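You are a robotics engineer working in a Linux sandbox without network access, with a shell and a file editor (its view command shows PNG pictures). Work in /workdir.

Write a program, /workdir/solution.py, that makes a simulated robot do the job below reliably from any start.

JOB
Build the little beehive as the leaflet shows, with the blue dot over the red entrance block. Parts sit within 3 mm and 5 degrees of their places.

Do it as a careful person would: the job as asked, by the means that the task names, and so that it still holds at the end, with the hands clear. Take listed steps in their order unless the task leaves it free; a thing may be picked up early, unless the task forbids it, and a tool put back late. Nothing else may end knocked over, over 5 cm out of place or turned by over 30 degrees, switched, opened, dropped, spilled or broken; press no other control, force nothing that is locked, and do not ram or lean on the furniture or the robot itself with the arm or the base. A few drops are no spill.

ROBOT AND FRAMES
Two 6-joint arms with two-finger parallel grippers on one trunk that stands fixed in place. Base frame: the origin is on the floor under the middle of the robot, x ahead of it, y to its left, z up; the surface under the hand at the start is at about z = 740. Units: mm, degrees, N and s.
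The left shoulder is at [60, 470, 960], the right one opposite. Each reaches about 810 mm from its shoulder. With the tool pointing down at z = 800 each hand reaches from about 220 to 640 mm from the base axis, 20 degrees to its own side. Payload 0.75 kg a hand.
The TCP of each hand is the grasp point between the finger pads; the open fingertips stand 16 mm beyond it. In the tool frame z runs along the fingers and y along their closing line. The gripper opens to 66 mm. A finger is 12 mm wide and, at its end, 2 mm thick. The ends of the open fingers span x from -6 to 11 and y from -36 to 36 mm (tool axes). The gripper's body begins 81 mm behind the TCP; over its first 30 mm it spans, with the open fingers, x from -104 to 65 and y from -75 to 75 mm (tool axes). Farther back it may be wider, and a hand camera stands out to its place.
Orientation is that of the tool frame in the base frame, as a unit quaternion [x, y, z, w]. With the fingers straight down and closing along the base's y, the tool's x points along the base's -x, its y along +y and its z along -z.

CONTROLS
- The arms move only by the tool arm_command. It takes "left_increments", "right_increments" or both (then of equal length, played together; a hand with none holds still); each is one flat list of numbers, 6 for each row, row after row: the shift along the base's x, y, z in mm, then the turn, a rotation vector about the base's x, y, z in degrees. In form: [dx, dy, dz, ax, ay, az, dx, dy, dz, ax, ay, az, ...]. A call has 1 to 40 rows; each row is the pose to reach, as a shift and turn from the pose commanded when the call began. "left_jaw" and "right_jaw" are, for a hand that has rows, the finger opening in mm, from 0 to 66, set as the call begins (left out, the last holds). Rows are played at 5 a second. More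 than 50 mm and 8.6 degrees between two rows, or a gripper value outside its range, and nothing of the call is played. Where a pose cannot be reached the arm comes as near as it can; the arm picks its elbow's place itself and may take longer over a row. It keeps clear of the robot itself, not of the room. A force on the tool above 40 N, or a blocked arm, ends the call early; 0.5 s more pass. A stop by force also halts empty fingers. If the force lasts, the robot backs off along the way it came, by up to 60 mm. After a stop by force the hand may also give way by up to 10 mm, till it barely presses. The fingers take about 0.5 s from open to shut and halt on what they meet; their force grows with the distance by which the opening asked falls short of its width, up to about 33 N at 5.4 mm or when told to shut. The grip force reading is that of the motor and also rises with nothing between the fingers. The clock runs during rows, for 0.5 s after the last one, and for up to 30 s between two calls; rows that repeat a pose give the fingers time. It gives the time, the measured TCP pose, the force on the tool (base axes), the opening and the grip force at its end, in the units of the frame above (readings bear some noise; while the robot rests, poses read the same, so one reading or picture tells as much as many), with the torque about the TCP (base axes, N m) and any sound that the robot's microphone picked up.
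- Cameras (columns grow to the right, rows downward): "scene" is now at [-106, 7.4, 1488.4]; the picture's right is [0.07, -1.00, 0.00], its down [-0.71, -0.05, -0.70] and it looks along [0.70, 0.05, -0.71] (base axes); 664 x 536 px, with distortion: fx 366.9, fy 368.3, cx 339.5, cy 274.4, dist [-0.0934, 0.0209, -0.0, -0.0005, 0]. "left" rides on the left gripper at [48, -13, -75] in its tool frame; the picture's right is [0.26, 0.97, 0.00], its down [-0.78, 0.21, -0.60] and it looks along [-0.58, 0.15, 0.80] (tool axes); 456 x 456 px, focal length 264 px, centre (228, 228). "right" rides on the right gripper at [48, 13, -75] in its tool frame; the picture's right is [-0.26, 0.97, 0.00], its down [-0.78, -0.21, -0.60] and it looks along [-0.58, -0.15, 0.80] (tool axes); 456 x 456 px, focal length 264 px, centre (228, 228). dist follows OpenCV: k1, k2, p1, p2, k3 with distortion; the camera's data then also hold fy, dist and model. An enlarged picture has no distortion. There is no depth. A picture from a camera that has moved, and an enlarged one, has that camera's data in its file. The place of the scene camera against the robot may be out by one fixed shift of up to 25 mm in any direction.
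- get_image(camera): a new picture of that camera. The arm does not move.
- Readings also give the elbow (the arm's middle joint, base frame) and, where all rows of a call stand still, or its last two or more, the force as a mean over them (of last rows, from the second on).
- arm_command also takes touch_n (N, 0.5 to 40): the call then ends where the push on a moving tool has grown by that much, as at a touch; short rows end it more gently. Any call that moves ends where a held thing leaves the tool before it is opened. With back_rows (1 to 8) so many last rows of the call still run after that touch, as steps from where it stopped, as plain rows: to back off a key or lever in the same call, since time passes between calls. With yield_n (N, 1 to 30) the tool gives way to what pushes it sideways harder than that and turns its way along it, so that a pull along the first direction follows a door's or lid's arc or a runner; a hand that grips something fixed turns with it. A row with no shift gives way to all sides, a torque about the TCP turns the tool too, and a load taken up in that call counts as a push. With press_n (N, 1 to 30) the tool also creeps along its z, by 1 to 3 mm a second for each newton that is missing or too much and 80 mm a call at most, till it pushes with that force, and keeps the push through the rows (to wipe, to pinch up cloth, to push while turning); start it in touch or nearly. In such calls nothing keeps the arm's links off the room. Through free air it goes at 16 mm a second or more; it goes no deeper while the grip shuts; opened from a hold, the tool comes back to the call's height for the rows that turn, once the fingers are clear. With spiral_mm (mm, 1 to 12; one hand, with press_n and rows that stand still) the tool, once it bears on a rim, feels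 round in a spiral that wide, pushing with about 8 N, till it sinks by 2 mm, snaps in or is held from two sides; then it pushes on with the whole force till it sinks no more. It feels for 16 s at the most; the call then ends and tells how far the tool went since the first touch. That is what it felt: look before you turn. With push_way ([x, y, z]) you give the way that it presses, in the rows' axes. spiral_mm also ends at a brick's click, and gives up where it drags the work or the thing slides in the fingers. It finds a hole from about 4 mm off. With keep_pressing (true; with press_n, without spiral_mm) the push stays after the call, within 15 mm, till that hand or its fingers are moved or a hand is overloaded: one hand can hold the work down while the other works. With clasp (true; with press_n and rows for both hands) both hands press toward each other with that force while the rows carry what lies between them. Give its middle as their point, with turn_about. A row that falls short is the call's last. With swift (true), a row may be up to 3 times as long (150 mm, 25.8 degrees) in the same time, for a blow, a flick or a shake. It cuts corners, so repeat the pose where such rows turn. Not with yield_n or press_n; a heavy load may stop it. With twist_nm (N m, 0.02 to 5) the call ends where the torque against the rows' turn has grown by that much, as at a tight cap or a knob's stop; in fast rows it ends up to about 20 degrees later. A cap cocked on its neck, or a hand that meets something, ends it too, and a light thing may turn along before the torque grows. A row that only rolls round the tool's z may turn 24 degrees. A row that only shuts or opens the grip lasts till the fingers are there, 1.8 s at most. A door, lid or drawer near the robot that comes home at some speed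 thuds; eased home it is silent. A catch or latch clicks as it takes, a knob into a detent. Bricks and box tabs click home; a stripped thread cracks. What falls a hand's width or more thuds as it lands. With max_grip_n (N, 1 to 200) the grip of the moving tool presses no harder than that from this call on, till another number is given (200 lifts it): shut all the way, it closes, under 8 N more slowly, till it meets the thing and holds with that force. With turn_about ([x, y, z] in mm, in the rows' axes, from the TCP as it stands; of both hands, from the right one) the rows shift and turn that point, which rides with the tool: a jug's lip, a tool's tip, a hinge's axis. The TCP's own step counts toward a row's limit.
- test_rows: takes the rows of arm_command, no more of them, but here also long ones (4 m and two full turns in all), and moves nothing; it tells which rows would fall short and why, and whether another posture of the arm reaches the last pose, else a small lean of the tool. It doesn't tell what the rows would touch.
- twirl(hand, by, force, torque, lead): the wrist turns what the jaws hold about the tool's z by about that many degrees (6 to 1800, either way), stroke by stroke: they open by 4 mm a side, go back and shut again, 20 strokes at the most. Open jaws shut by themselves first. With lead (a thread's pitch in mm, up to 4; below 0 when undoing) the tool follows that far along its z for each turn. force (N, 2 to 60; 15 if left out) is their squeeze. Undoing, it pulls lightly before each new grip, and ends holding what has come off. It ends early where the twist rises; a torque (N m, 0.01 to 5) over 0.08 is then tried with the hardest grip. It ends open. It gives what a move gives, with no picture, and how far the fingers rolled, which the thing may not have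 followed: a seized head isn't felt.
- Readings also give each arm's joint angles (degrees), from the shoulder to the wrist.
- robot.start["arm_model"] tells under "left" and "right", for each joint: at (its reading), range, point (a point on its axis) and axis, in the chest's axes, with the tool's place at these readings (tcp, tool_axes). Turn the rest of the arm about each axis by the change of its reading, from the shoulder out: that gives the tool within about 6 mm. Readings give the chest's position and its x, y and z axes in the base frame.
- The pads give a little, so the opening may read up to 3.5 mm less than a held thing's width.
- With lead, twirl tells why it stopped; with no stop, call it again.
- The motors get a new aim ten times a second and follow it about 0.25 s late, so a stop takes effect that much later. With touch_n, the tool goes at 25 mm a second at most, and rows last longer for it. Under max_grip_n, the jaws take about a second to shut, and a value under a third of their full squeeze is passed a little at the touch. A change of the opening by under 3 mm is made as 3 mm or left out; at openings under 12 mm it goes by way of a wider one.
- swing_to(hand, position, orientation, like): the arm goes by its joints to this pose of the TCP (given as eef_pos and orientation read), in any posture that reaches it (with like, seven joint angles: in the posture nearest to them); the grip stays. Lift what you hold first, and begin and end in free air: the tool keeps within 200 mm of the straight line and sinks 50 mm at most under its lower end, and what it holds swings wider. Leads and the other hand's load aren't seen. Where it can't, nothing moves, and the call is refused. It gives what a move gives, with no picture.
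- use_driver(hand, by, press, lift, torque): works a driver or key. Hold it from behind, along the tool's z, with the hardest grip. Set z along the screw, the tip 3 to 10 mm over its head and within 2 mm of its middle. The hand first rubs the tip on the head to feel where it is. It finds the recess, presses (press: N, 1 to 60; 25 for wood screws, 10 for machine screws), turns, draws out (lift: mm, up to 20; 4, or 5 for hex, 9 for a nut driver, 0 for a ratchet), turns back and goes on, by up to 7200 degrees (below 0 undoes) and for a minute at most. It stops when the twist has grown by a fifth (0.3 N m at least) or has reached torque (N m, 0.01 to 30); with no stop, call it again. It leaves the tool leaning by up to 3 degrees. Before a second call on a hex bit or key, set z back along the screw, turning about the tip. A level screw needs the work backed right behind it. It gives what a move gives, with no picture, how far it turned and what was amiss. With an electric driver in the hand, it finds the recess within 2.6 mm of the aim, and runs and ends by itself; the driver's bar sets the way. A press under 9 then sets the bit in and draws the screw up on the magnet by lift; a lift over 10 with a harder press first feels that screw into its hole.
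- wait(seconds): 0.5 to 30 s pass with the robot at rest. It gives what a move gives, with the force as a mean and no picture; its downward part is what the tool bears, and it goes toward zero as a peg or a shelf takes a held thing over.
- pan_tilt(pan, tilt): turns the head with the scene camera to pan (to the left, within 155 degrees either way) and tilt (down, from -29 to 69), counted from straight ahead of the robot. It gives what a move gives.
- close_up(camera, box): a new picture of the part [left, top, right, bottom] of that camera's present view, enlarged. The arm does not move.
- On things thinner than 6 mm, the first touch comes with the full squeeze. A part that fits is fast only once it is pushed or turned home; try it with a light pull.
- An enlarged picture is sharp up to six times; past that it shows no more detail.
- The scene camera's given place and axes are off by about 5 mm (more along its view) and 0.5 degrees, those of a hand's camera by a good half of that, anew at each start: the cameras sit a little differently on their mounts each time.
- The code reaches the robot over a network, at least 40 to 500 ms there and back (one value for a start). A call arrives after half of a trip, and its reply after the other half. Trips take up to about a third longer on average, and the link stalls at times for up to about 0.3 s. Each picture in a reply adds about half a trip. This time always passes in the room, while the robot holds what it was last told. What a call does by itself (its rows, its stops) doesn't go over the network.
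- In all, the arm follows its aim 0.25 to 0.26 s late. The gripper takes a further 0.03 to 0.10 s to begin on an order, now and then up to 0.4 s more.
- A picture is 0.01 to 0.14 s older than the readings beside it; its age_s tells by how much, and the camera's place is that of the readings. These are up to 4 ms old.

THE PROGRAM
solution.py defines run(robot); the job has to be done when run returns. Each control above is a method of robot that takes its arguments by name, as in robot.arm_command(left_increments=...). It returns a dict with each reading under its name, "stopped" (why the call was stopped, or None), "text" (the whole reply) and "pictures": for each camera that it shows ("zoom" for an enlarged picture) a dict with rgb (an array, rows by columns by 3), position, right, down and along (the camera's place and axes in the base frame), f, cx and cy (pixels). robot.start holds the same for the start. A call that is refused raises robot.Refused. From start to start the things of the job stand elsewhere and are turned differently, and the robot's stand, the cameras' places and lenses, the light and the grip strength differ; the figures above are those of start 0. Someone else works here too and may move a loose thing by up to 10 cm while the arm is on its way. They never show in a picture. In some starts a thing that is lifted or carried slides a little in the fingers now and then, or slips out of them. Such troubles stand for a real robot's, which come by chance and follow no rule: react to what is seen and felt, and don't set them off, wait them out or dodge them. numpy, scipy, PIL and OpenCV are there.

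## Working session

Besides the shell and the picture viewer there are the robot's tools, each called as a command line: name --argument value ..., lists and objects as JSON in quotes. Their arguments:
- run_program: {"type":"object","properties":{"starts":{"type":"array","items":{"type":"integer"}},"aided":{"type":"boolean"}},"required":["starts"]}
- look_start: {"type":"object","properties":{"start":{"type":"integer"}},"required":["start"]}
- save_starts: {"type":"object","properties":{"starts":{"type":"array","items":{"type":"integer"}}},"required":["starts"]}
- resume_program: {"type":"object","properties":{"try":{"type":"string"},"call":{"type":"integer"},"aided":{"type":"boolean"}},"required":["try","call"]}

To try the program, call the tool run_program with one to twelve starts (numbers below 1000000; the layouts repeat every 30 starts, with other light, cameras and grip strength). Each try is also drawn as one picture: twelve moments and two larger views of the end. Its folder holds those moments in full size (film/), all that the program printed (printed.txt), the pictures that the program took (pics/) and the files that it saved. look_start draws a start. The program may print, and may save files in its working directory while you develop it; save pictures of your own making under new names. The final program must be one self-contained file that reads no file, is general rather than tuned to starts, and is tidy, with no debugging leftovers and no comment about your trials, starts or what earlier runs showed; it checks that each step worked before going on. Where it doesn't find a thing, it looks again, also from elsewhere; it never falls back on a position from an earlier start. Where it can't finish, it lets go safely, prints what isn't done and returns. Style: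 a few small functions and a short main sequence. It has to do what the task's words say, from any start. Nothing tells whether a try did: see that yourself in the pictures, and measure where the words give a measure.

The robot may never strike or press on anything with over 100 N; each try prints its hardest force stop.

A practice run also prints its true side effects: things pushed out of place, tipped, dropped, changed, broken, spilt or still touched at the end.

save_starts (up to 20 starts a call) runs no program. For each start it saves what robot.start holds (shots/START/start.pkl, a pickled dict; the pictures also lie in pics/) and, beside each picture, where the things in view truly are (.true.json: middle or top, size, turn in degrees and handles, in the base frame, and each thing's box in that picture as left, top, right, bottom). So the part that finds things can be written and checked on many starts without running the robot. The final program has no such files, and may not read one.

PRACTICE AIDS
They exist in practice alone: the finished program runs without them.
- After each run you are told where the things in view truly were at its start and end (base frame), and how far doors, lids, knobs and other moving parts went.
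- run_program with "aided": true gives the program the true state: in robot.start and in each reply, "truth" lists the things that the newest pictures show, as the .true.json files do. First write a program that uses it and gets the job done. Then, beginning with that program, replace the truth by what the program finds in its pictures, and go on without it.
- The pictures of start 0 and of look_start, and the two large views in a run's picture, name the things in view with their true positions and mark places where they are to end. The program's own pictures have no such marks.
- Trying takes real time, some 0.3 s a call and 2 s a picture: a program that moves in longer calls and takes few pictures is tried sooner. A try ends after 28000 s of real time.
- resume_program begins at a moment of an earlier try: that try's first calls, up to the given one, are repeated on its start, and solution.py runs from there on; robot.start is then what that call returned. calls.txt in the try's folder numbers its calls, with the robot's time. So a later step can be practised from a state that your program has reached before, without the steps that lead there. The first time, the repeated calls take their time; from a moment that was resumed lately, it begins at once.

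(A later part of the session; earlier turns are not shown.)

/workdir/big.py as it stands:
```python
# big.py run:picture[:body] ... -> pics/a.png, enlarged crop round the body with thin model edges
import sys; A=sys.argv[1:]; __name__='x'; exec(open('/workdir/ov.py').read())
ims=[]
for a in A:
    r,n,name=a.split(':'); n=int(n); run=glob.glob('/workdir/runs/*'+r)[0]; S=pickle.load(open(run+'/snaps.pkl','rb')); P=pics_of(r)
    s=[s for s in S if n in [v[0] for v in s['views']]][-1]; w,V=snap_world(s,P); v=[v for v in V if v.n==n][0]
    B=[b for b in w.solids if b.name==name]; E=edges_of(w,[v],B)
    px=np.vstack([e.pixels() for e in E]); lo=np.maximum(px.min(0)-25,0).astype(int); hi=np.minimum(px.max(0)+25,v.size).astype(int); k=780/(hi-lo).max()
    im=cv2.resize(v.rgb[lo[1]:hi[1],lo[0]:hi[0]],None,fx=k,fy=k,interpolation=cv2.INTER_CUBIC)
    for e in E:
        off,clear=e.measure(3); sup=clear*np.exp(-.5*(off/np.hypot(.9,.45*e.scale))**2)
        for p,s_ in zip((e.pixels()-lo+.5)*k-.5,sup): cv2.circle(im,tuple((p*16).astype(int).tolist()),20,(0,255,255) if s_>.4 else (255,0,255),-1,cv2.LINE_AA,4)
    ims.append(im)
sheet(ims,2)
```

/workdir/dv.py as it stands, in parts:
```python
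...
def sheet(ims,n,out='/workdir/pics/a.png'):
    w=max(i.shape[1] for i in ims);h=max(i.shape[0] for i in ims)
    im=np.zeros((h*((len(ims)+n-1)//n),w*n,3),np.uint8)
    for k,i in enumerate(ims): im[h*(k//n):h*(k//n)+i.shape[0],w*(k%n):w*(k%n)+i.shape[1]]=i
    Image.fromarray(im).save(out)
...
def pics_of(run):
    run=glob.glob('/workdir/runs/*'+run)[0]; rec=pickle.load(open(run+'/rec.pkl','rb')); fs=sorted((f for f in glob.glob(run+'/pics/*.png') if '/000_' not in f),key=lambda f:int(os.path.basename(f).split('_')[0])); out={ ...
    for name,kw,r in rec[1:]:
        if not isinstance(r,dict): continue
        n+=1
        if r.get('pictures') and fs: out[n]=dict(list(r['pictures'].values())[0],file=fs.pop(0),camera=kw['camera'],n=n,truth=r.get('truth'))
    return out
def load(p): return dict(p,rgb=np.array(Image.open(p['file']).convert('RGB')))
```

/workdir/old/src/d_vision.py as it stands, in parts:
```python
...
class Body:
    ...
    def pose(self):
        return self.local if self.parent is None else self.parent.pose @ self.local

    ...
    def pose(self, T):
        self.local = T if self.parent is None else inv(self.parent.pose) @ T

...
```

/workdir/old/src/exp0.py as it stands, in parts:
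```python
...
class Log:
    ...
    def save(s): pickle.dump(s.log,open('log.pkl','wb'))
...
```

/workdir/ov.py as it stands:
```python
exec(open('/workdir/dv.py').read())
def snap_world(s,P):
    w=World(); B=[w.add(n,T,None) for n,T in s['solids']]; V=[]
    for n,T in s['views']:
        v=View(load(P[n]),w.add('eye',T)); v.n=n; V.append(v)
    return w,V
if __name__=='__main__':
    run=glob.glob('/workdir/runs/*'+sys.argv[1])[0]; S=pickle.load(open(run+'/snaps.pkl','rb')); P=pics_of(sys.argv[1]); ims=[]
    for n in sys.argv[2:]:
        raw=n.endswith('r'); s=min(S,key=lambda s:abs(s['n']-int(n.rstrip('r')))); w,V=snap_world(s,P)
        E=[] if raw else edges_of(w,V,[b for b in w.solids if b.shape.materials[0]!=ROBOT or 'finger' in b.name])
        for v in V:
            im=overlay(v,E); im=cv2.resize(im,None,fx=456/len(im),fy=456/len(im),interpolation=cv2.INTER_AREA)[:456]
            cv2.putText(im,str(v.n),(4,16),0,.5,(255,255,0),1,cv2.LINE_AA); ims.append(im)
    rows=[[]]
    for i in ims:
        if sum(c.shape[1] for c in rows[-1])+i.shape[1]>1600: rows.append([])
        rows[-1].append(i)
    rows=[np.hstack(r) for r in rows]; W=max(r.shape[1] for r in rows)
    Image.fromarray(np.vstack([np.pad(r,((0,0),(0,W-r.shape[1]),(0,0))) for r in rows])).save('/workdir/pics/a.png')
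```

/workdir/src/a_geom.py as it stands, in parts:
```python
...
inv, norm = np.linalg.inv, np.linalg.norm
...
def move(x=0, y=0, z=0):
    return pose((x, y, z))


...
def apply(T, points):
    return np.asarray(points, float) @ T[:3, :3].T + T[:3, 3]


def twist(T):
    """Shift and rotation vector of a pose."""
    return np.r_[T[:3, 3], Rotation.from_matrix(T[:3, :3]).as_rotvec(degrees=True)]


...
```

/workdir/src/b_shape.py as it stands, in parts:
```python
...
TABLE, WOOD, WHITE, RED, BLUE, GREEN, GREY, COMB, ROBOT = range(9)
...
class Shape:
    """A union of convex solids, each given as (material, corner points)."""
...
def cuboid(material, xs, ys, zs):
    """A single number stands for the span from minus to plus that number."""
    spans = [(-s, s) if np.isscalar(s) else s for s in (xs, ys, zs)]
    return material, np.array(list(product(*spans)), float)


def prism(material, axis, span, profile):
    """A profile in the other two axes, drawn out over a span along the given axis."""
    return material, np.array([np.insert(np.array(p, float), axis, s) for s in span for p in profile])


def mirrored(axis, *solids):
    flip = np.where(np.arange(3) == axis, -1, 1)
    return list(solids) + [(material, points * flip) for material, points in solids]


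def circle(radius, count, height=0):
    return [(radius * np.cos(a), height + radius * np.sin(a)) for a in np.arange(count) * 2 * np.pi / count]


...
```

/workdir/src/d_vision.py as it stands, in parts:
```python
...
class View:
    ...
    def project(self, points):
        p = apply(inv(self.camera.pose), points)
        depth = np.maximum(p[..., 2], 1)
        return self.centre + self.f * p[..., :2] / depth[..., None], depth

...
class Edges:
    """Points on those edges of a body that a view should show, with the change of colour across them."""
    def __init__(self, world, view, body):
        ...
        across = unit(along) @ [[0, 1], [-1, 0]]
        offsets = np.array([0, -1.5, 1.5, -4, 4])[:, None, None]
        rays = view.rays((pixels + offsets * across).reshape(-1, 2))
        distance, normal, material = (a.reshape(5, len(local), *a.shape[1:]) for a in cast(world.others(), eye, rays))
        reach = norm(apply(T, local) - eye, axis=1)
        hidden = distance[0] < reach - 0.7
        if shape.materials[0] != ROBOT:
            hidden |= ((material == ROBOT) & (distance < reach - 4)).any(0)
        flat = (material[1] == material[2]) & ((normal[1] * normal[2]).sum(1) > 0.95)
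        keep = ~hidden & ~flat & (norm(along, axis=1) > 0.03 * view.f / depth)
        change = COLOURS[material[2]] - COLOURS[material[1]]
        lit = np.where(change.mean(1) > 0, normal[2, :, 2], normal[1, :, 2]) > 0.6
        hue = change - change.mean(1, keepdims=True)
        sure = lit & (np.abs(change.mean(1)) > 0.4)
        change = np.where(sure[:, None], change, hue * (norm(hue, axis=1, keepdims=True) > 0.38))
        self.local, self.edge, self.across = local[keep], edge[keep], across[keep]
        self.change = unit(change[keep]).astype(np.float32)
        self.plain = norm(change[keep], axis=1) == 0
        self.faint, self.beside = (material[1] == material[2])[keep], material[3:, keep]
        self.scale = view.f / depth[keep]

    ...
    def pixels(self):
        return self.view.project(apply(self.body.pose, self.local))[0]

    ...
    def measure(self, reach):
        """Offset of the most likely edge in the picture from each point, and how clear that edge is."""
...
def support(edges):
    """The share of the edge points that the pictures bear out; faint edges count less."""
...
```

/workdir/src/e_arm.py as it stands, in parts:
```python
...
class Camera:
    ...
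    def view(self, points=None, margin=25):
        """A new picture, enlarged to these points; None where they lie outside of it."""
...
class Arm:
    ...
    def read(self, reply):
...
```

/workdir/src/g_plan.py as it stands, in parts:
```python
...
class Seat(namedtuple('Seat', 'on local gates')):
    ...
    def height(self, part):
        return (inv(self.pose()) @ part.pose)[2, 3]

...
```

View /workdir/pics/a.png

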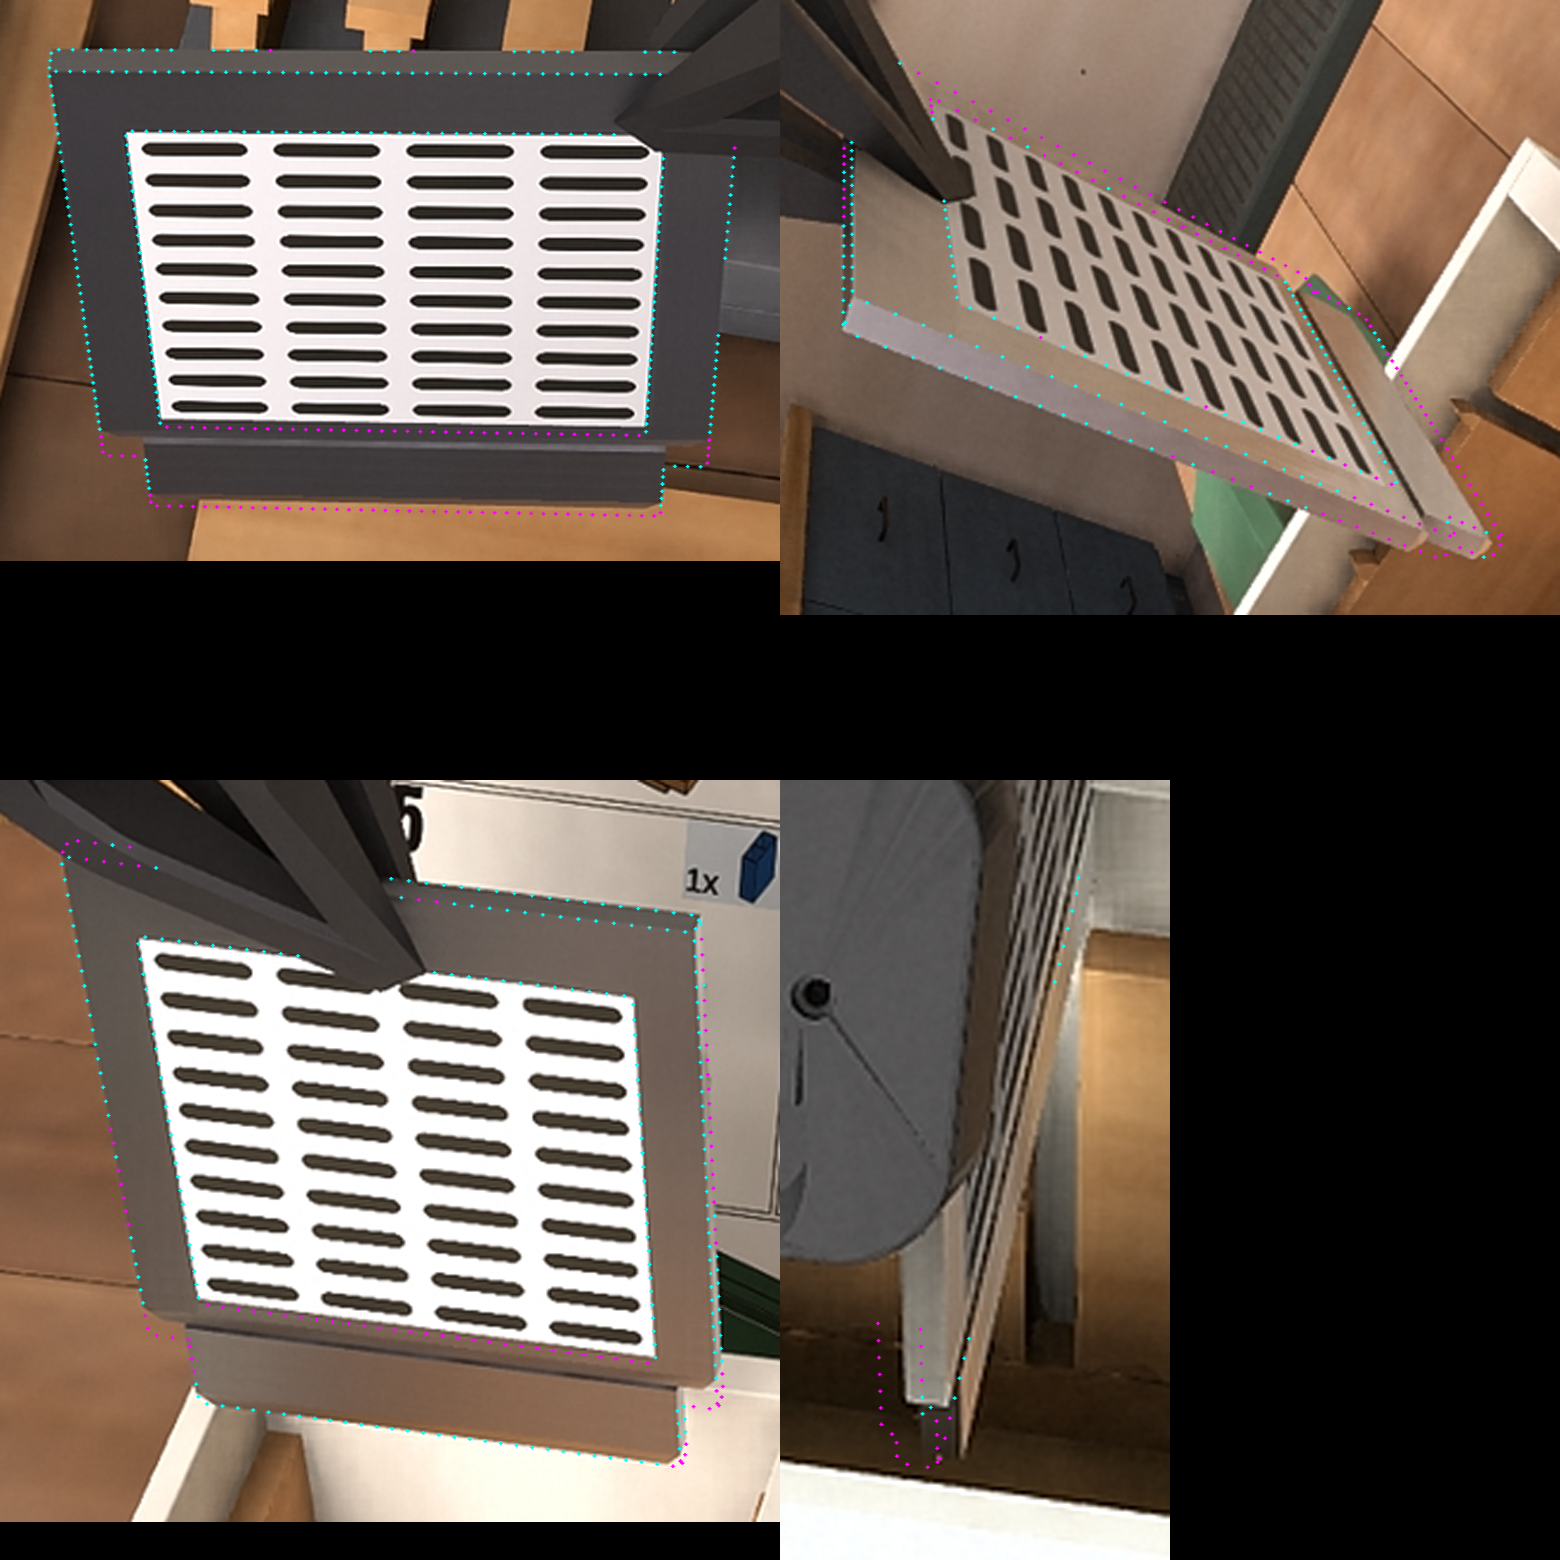

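```bash
cd /workdir && python ov.py 012_start18 147 154 168 173; python - <<'E'
import json
for t in json.load(open('/workdir/shots/2/pics/000_scene.true.json'))['things']: print(t['name'],t.get('size'),t.get('foot_top_z'),t.get('tilt'),[ (k,v) for k,v in t.items() if k not in ('name','size','foot_top_z','tilt','centre','yaw','box')])
E
```

```text
hive floor [232.0, 169.0, 52.0] [740.0, 792.0] 0 []
entrance block [60.0, 15.0, 16.0] [740.0, 755.0] 0 []
hive box [214.0, 130.0, 110.0] [740.0, 850.0] 0 []
queen screen [5.0, 114.0, 123.0] [752.0, 875.0] 4 []
bee feeder [36.0, 96.0, 114.0] [740.0, 854.0] 0 []
comb frame [20.0, 113.0, 102.0] [752.0, 854.0] 0 []
comb frame [20.0, 113.0, 102.0] [752.0, 854.0] 0 []
comb frame [20.0, 113.0, 102.0] [752.0, 854.0] 0 []
comb frame [20.0, 113.0, 102.0] [752.0, 854.0] 0 []
comb frame [20.0, 113.0, 102.0] [752.0, 854.0] 0 []
cover board [214.0, 130.0, 28.0] [740.0, 768.0] 0 []
hive roof [245.0, 165.0, 76.0] [740.0, 816.0] 0 []
comb rack [240.0, 120.0, 30.0] [740.0, 770.0] 0 []
beehive leaflet [420.0, 193.0, 265.0] [740.0, 1005.0] 0 []
```

View /workdir/pics/a.png

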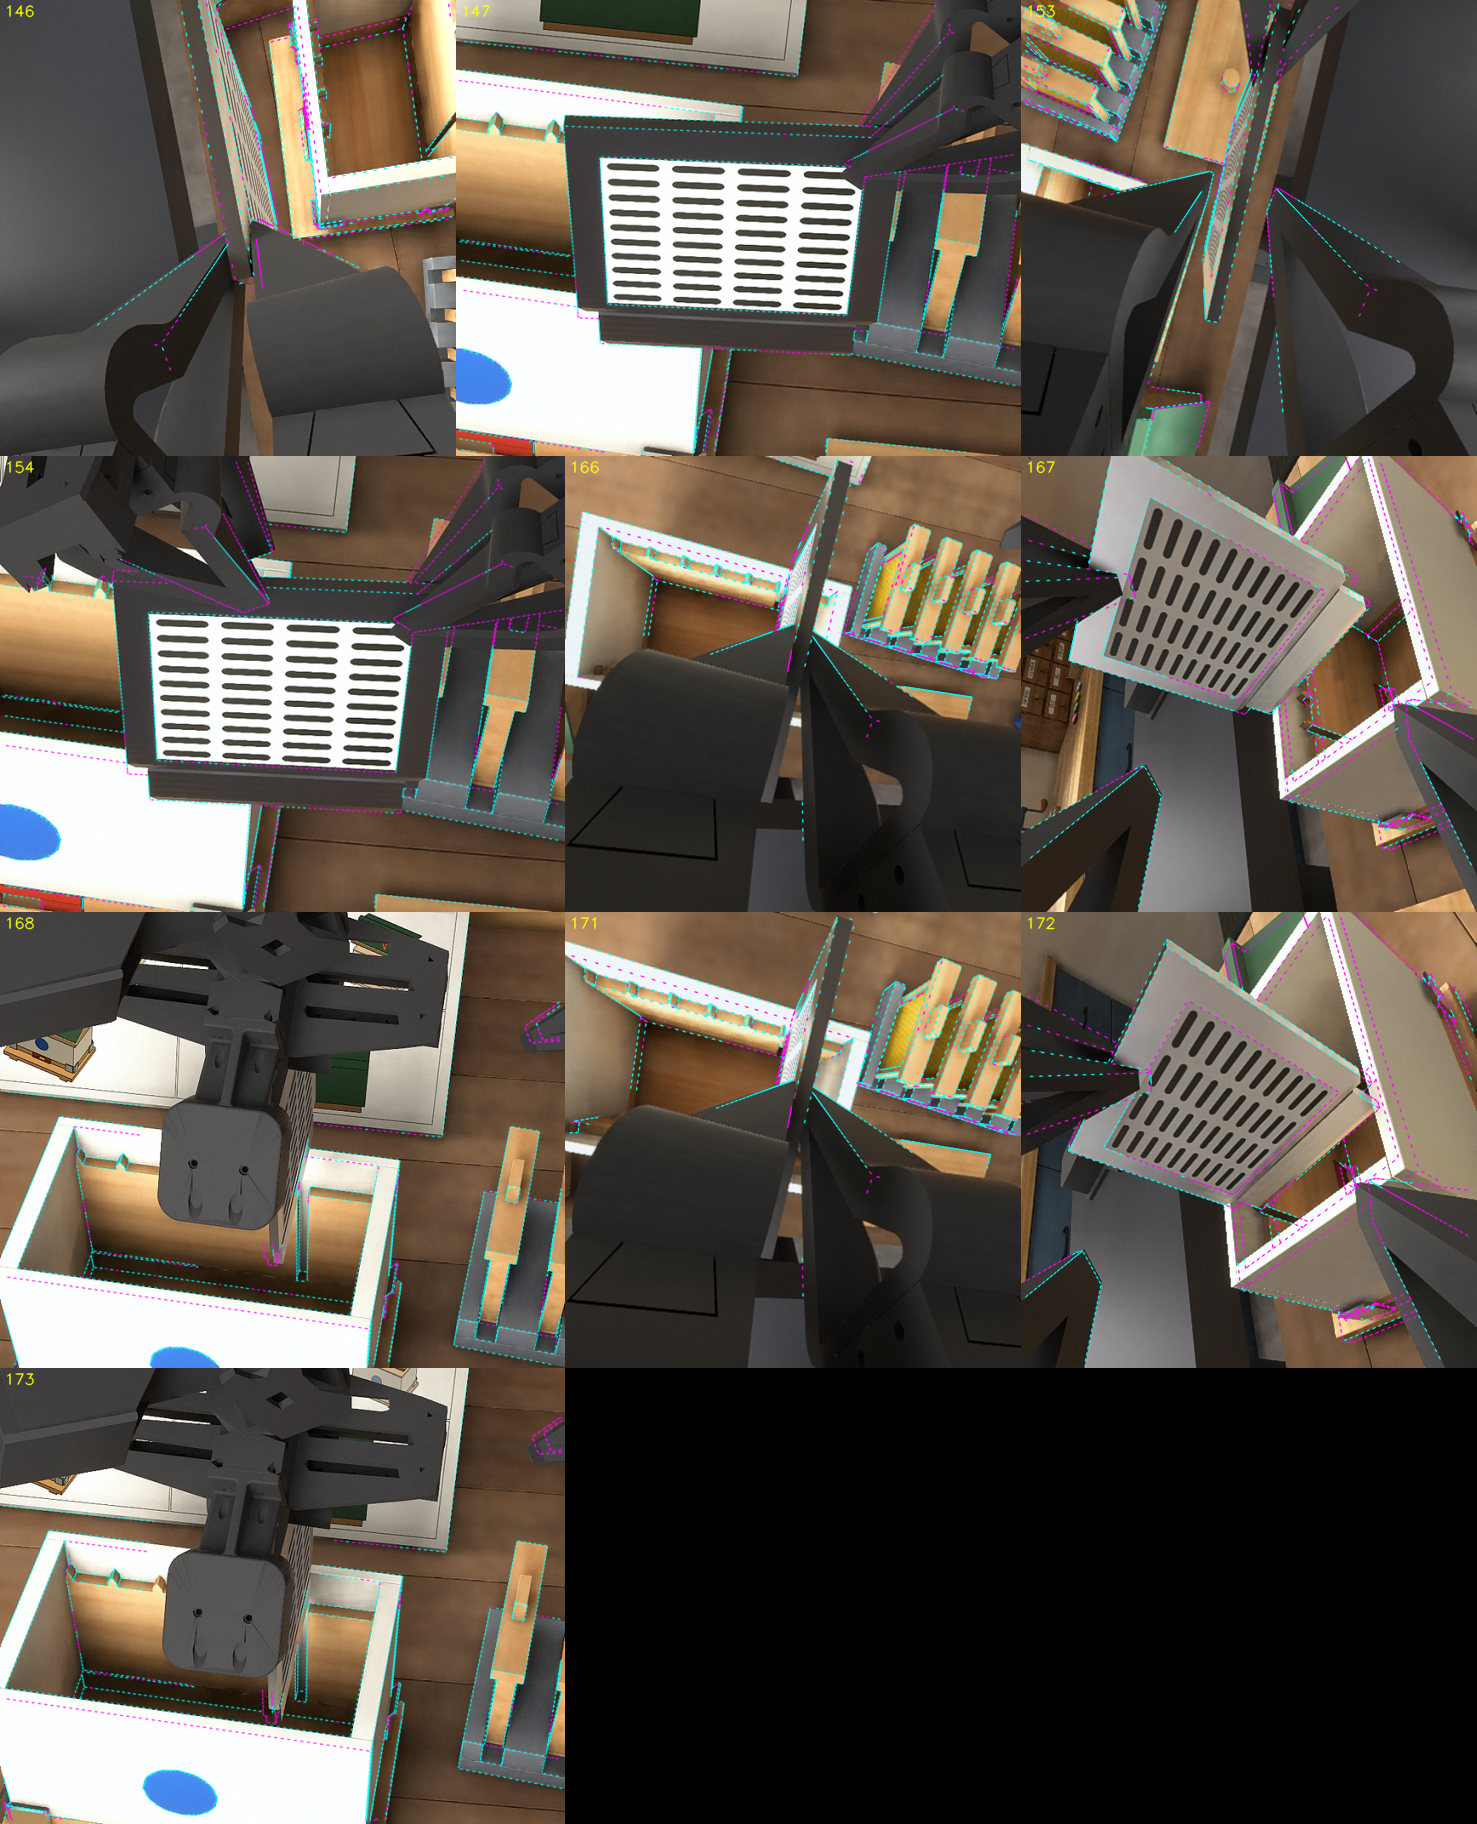

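```bash
cd /workdir && python big.py 012_start2:553:roof 012_start2:554:roof 012_start0:532:roof 012_start0:513:roof
```

```text
(no output)
```

View /workdir/pics/a.png

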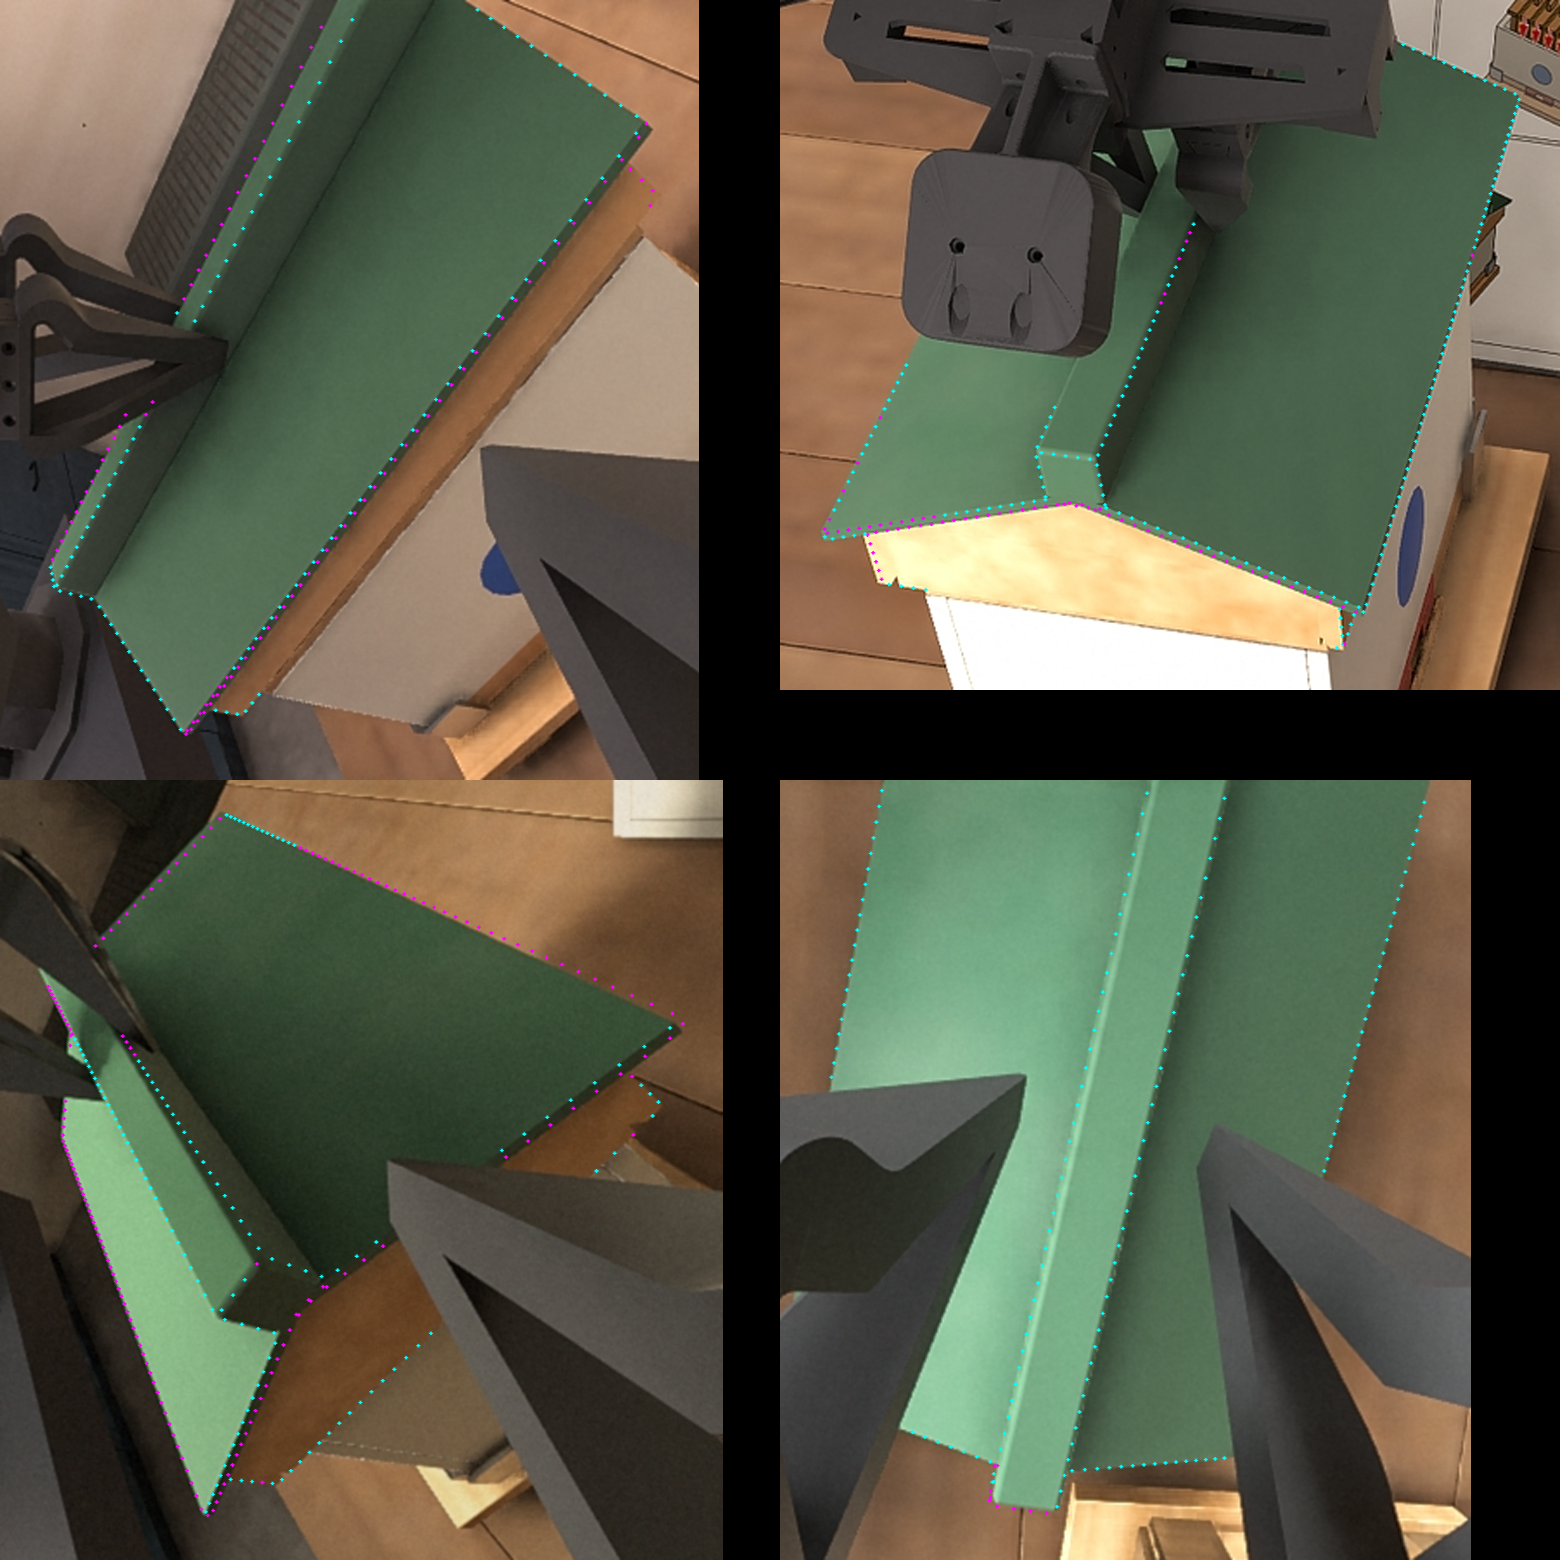

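```bash
cd /workdir && python - <<'E'
import re
s=open('src/d_vision.py').read()
s=s.replace("""        flat = (material[1] == material[2]) & ((normal[1] * normal[2]).sum(1) > 0.95)
        keep = ~hidden & ~flat & (norm(along, axis=1) > 0.03 * view.f / depth)
""","""        flat = (normal[1] * normal[2]).sum(1) > 0.95
        keep = ~hidden & ~(flat & (material[1] == material[2])) & (norm(along, axis=1) > 0.03 * view.f / depth)
""")
s=s.replace("""        sure = lit & (np.abs(change.mean(1)) > 0.4)
""","""        sure = (lit | flat & (np.abs(distance[1] - distance[2]) < 8)) & (np.abs(change.mean(1)) > 0.4)
""")
open('src/d_vision.py','w').write(s)
s=open('src/b_shape.py').read()
s=s.replace('''def mirrored(axis''','''def tapered(material, x, y, zs, inset, rise):
    """A cuboid that narrows by `inset` over the lowest `rise` of its height."""
    rings = [(x - inset, y - inset, zs[0]), (x, y, zs[0] + rise), (x, y, zs[1])]
    return material, np.array([(i * a, j * b, z) for a, b, z in rings for i in (-1, 1) for j in (-1, 1)], float)


def mirrored(axis''')
open('src/b_shape.py','w').write(s)
E
cat > ba.py <<'E'
# ba.py name : adjust a part's dimensions over recorded views
import sys; A=sys.argv[1:]; __name__='x'; exec(open('/workdir/ov.py').read())
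from types import SimpleNamespace as NS
exec(open('/workdir/ba_models.py').read())
name=A[0]; make,D=MODELS[name]; keys=list(D); x=np.array([D[k] for k in keys],float); x0=x.copy()
def corners(x): return np.vstack([p for _,p in make(NS(**dict(zip(keys,x))))])
items=[]
for r in A[1:]:
    run=glob.glob('/workdir/runs/*'+r)[0]; S=pickle.load(open(run+'/snaps.pkl','rb')); P=pics_of(r)
    ns={int(l.split()[0]) for l in open(run+'/log.txt') if f'= track {name} ' in l or '= fit 13' in l}
    for s in S:
        if s['n'] in ns:
            for k in range(len(s['views'])):
                w,V=snap_world(dict(s,views=s['views'][k:k+1]),P); v=V[0]
                b=max((b for b in w.solids if b.name==name),key=lambda b:len(Edges(w,v,b)))
                if len(Edges(w,v,b))>60: items.append((w,v,b,b.pose,r))
items=items[::1+len(items)//90]; print(len(items),'views')
for reach in (6,5,4,3,3,3):
    sh=Shape(make(NS(**dict(zip(keys,x))))); dC=np.stack([(corners(x+d*.01)-corners(x))/.01 for d in np.eye(len(x))],-1)
    H=np.eye(len(x))/9; g=-(x-x0)/9; sup=[]
    for w,v,b,T0,r in items:
        for o in w.solids:
            if o.name==name: o.shape=sh
        for it in range(2):
            e=Edges(w,v,b); off,clear=e.measure(reach); px=e.pixels(); M=move(*sh.middle)
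            Jp=np.stack([((v.project(apply(b.pose@M@pose(d[:3],d[3:])@inv(M),e.local))[0]-px)*e.across).sum(1)/.01 for d in np.eye(6)*.01],1)
            Jx=np.stack([((v.project(apply(b.pose,e.local+d))[0]-px)*e.across).sum(1)/.01 for d in np.eye(3)*.01],1)
            a,c=sh.ends[e.edge].T; t=(norm(e.local-sh.corners[a],axis=1)/norm(sh.corners[c]-sh.corners[a],axis=1))[:,None,None]
            Jd=np.einsum('nk,nkd->nd',Jx,dC[a]*(1-t)+dC[c]*t)
            noise=np.hypot(.4,.2*e.scale); crowd=1+np.bincount(e.edge)[e.edge]/3; prior=np.diag(1/np.array([2,2,2,.7,.7,.7])**2); away=twist(inv(T0@M)@b.pose@M); st=np.zeros(6)
            for k in range(4):
                W=clear/(1+((off-Jp@st)/np.maximum(reach/3,1.5*noise))**2)**2/noise**2/crowd
                Hp=Jp.T@(Jp*W[:,None])+prior; st=np.linalg.solve(Hp,Jp.T@(W*off)-prior@away)
            b.local=b.pose@M@pose(st[:3],st[3:])@inv(M)
        B=Jd.T@(Jp*W[:,None]); H+=Jd.T@(Jd*W[:,None])-B@np.linalg.solve(Hp,B.T); g+=Jd.T@(W*(off-Jp@st)); sup.append(support([e]))
    x=x+1.3*np.linalg.solve(H,g); print(reach,np.mean(sup).round(3),' '.join(f'{k}={v:.2f}' for k,v in zip(keys,x)),flush=True)
print('sd',np.sqrt(np.diag(inv(H))))
ims=[]
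for w,v,b,T0,r in sorted(items,key=lambda i:-len(Edges(*i[:3])))[:24:6]:
    e=Edges(w,v,b); px=e.pixels(); lo=np.maximum(px.min(0)-25,0).astype(int); hi=np.minimum(px.max(0)+25,v.size).astype(int); k=700/(hi-lo).max()
    im=cv2.resize(v.rgb[lo[1]:hi[1],lo[0]:hi[0]],None,fx=k,fy=k,interpolation=cv2.INTER_CUBIC); off,clear=e.measure(3); sup=clear*np.exp(-.5*(off/np.hypot(.9,.45*e.scale))**2)
    for p,s_ in zip((px-lo+.5)*k-.5,sup): cv2.circle(im,tuple((p*16).astype(int).tolist()),20,(0,255,255) if s_>.4 else (255,0,255),-1,cv2.LINE_AA,4)
    ims.append(im)
sheet(ims,2,f'/workdir/pics/{name}.png')
E
cat > ba_models.py <<'E'
MODELS=dict(
screen=(lambda d:[tapered(GREY,2.5,57,(d.sh,123),d.i1,d.r1),tapered(GREY,2.5,d.ty,(0,d.sh+1),d.i2,d.r2),cuboid(WHITE,2.6,d.pw,(d.p0,d.p1)),
   *[cuboid(GREY,2.7,(k*d.pitch-d.sl,k*d.pitch+d.sl),(z-d.sw,z+d.sw)) for k in (-1.5,-.5,.5,1.5) for z in (d.z0,d.z1)]],
   dict(sh=19,i1=1.8,r1=3,ty=49,i2=1.8,r2=3,pw=45.3,p0=26.5,p1=108.4,pitch=22.6,sl=8.8,sw=1.6,z0=31,z1=104)),
roof=(lambda d:[cuboid(GREEN,122.5,d.rw,(56,76)),prism(WOOD,0,(-d.sx,d.sx),[(-d.sy,d.sz),(d.sy,d.sz),(d.sy,28),(0,56),(-d.sy,28)]),
   *mirrored(1,prism(GREEN,0,(-122.5,122.5),[(0,d.pk),(d.ey,d.ez),(d.ey-.37*d.t,d.ez-.93*d.t),(0,d.pk-d.t/.93)]))],
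   dict(rw=8.8,sx=115,sy=73,sz=0,pk=60.3,ey=83,ez=28.3,t=3)),
block=(lambda d:[cuboid(RED,30,d.w,(d.nz,d.h)),*mirrored(0,cuboid(RED,(d.nx,30),d.w,(0,d.nz)))],dict(w=7.5,nz=8,h=15.5,nx=10)),
feeder=(lambda d:[*mirrored(0,cuboid(BLUE,(d.xi,d.xo),48,(0,d.h))),*mirrored(1,cuboid(BLUE,d.xi,(d.yi,48),(0,d.h))),cuboid(BLUE,d.xi,d.dv,(0,d.dh)),cuboid(BLUE,d.xi,d.yi,(0,3))],dict(xi=15,xo=18,h=114,yi=45,dv=2,dh=114)),
frame=(lambda d:[cuboid(WOOD,d.bw,56.5,(d.b0,d.b1)),cuboid(WOOD,d.tw,d.tl,(d.b1,102)),cuboid(WOOD,d.sw,d.yi,(d.z0,d.z1)),*mirrored(1,cuboid(WOOD,d.sw,(d.yi,d.yo),(d.z0,d.b0))),cuboid(COMB,d.cw,d.yi,(d.z1,d.b0))],
   dict(bw=10,b0=79,b1=87.2,tw=3.9,tl=12.7,sw=6,yi=40,yo=45.7,z0=0,z1=6,cw=1.5)),
)
E
R="012_start0 012_start2 012_start14 012_start15"
(python ba.py screen $R | tail -3 > o1.txt; python ba.py block $R 012_start22| tail -2 >> o1.txt;  python ba.py frame $R | tail -2 >> o1.txt) & (python ba.py roof $R | tail -3 > o2.txt; python ba.py feeder $R | tail -2 >> o2.txt); wait; cat o1.txt o2.txt
```

```text
3 0.717 sh=19.00 i1=2.39 r1=5.53 ty=49.13 i2=1.60 r2=4.73 pw=45.21 p0=27.91 p1=108.05 pitch=22.56 sl=8.86 sw=1.62 z0=31.97 z1=103.94
3 0.722 sh=18.99 i1=2.39 r1=5.53 ty=49.13 i2=1.59 r2=4.73 pw=45.21 p0=27.90 p1=108.05 pitch=22.56 sl=8.86 sw=1.62 z0=31.96 z1=103.94
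sd [0.1  0.05 0.13 0.03 0.09 0.18 0.03 0.1  0.05 0.01 0.01 0.01 0.08 0.03]
3 0.646 w=7.47 nz=8.49 h=14.58 nx=10.02
sd [0.02 0.09 0.06 0.04]
3 0.68 bw=10.07 b0=79.05 b1=87.23 tw=3.72 tl=12.79 sw=5.97 yi=40.06 yo=45.94 z0=2.22 z1=6.70 cw=1.08
sd [0.02 0.06 0.04 0.02 0.02 0.04 0.03 0.03 0.15 0.14 0.06]
3 0.542 rw=8.45 sx=115.73 sy=73.44 sz=1.08 pk=60.97 ey=83.13 ez=28.79 t=3.40
3 0.541 rw=8.45 sx=115.74 sy=73.43 sz=1.12 pk=60.98 ey=83.13 ez=28.81 t=3.40
sd [0.03 0.06 0.06 0.12 0.1  0.06 0.08 0.1 ]
3 0.671 xi=14.99 xo=18.01 h=111.51 yi=45.14 dv=1.99 dh=111.46
sd [0.02 0.02 0.1  0.02 0.02 0.11]
```

View /workdir/pics/screen.png

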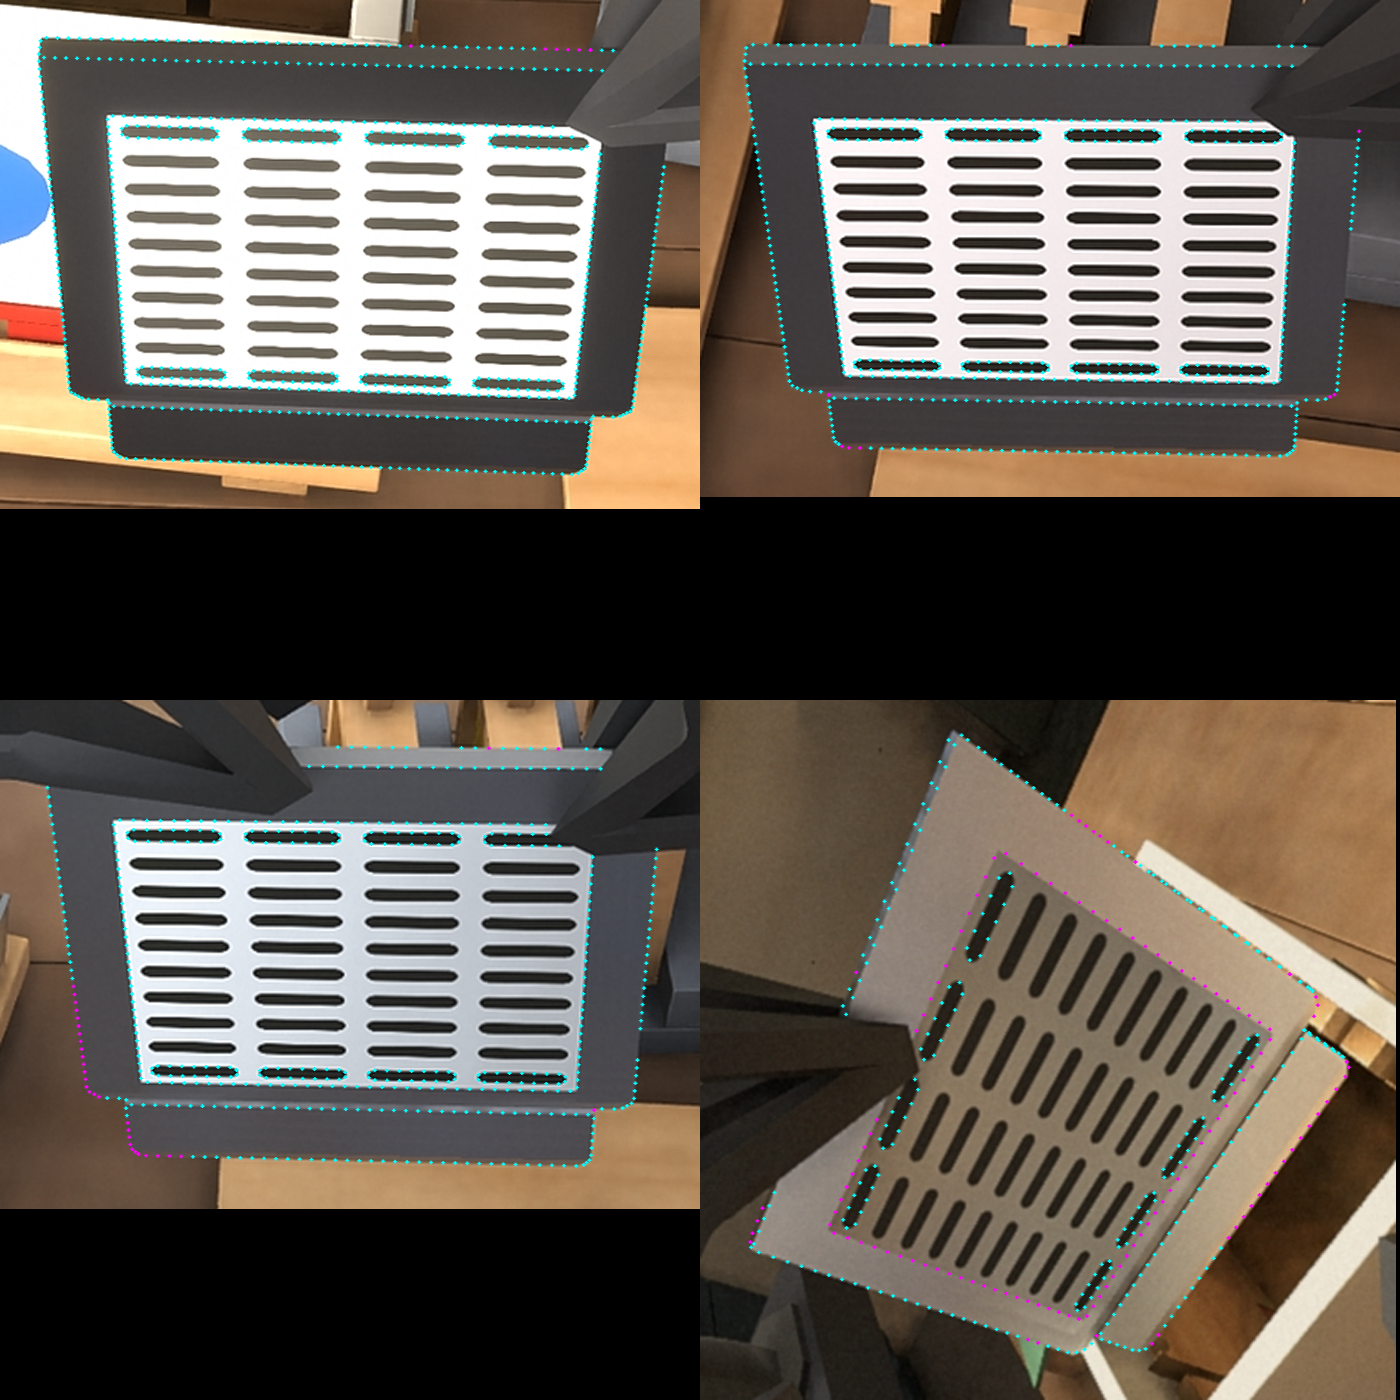

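```bash
cd /workdir && python - <<'E'
from PIL import Image
import numpy as np
ims=[Image.open(f'pics/{n}.png') for n in ('feeder','block','frame')]
W=Image.new('RGB',(1500,1500))
for k,i in enumerate(ims):
    w,h=i.size
    for j,(a,b) in enumerate(((0,0),(1,0),(1,1))):
        c=i.crop((a*w//2,b*h//2,(a+1)*w//2,(b+1)*h//2)); c.thumbnail((500,500),Image.LANCZOS); W.paste(c,(500*j,500*k))
W.save('pics/a.png')
E
```

```text
(no output)
```

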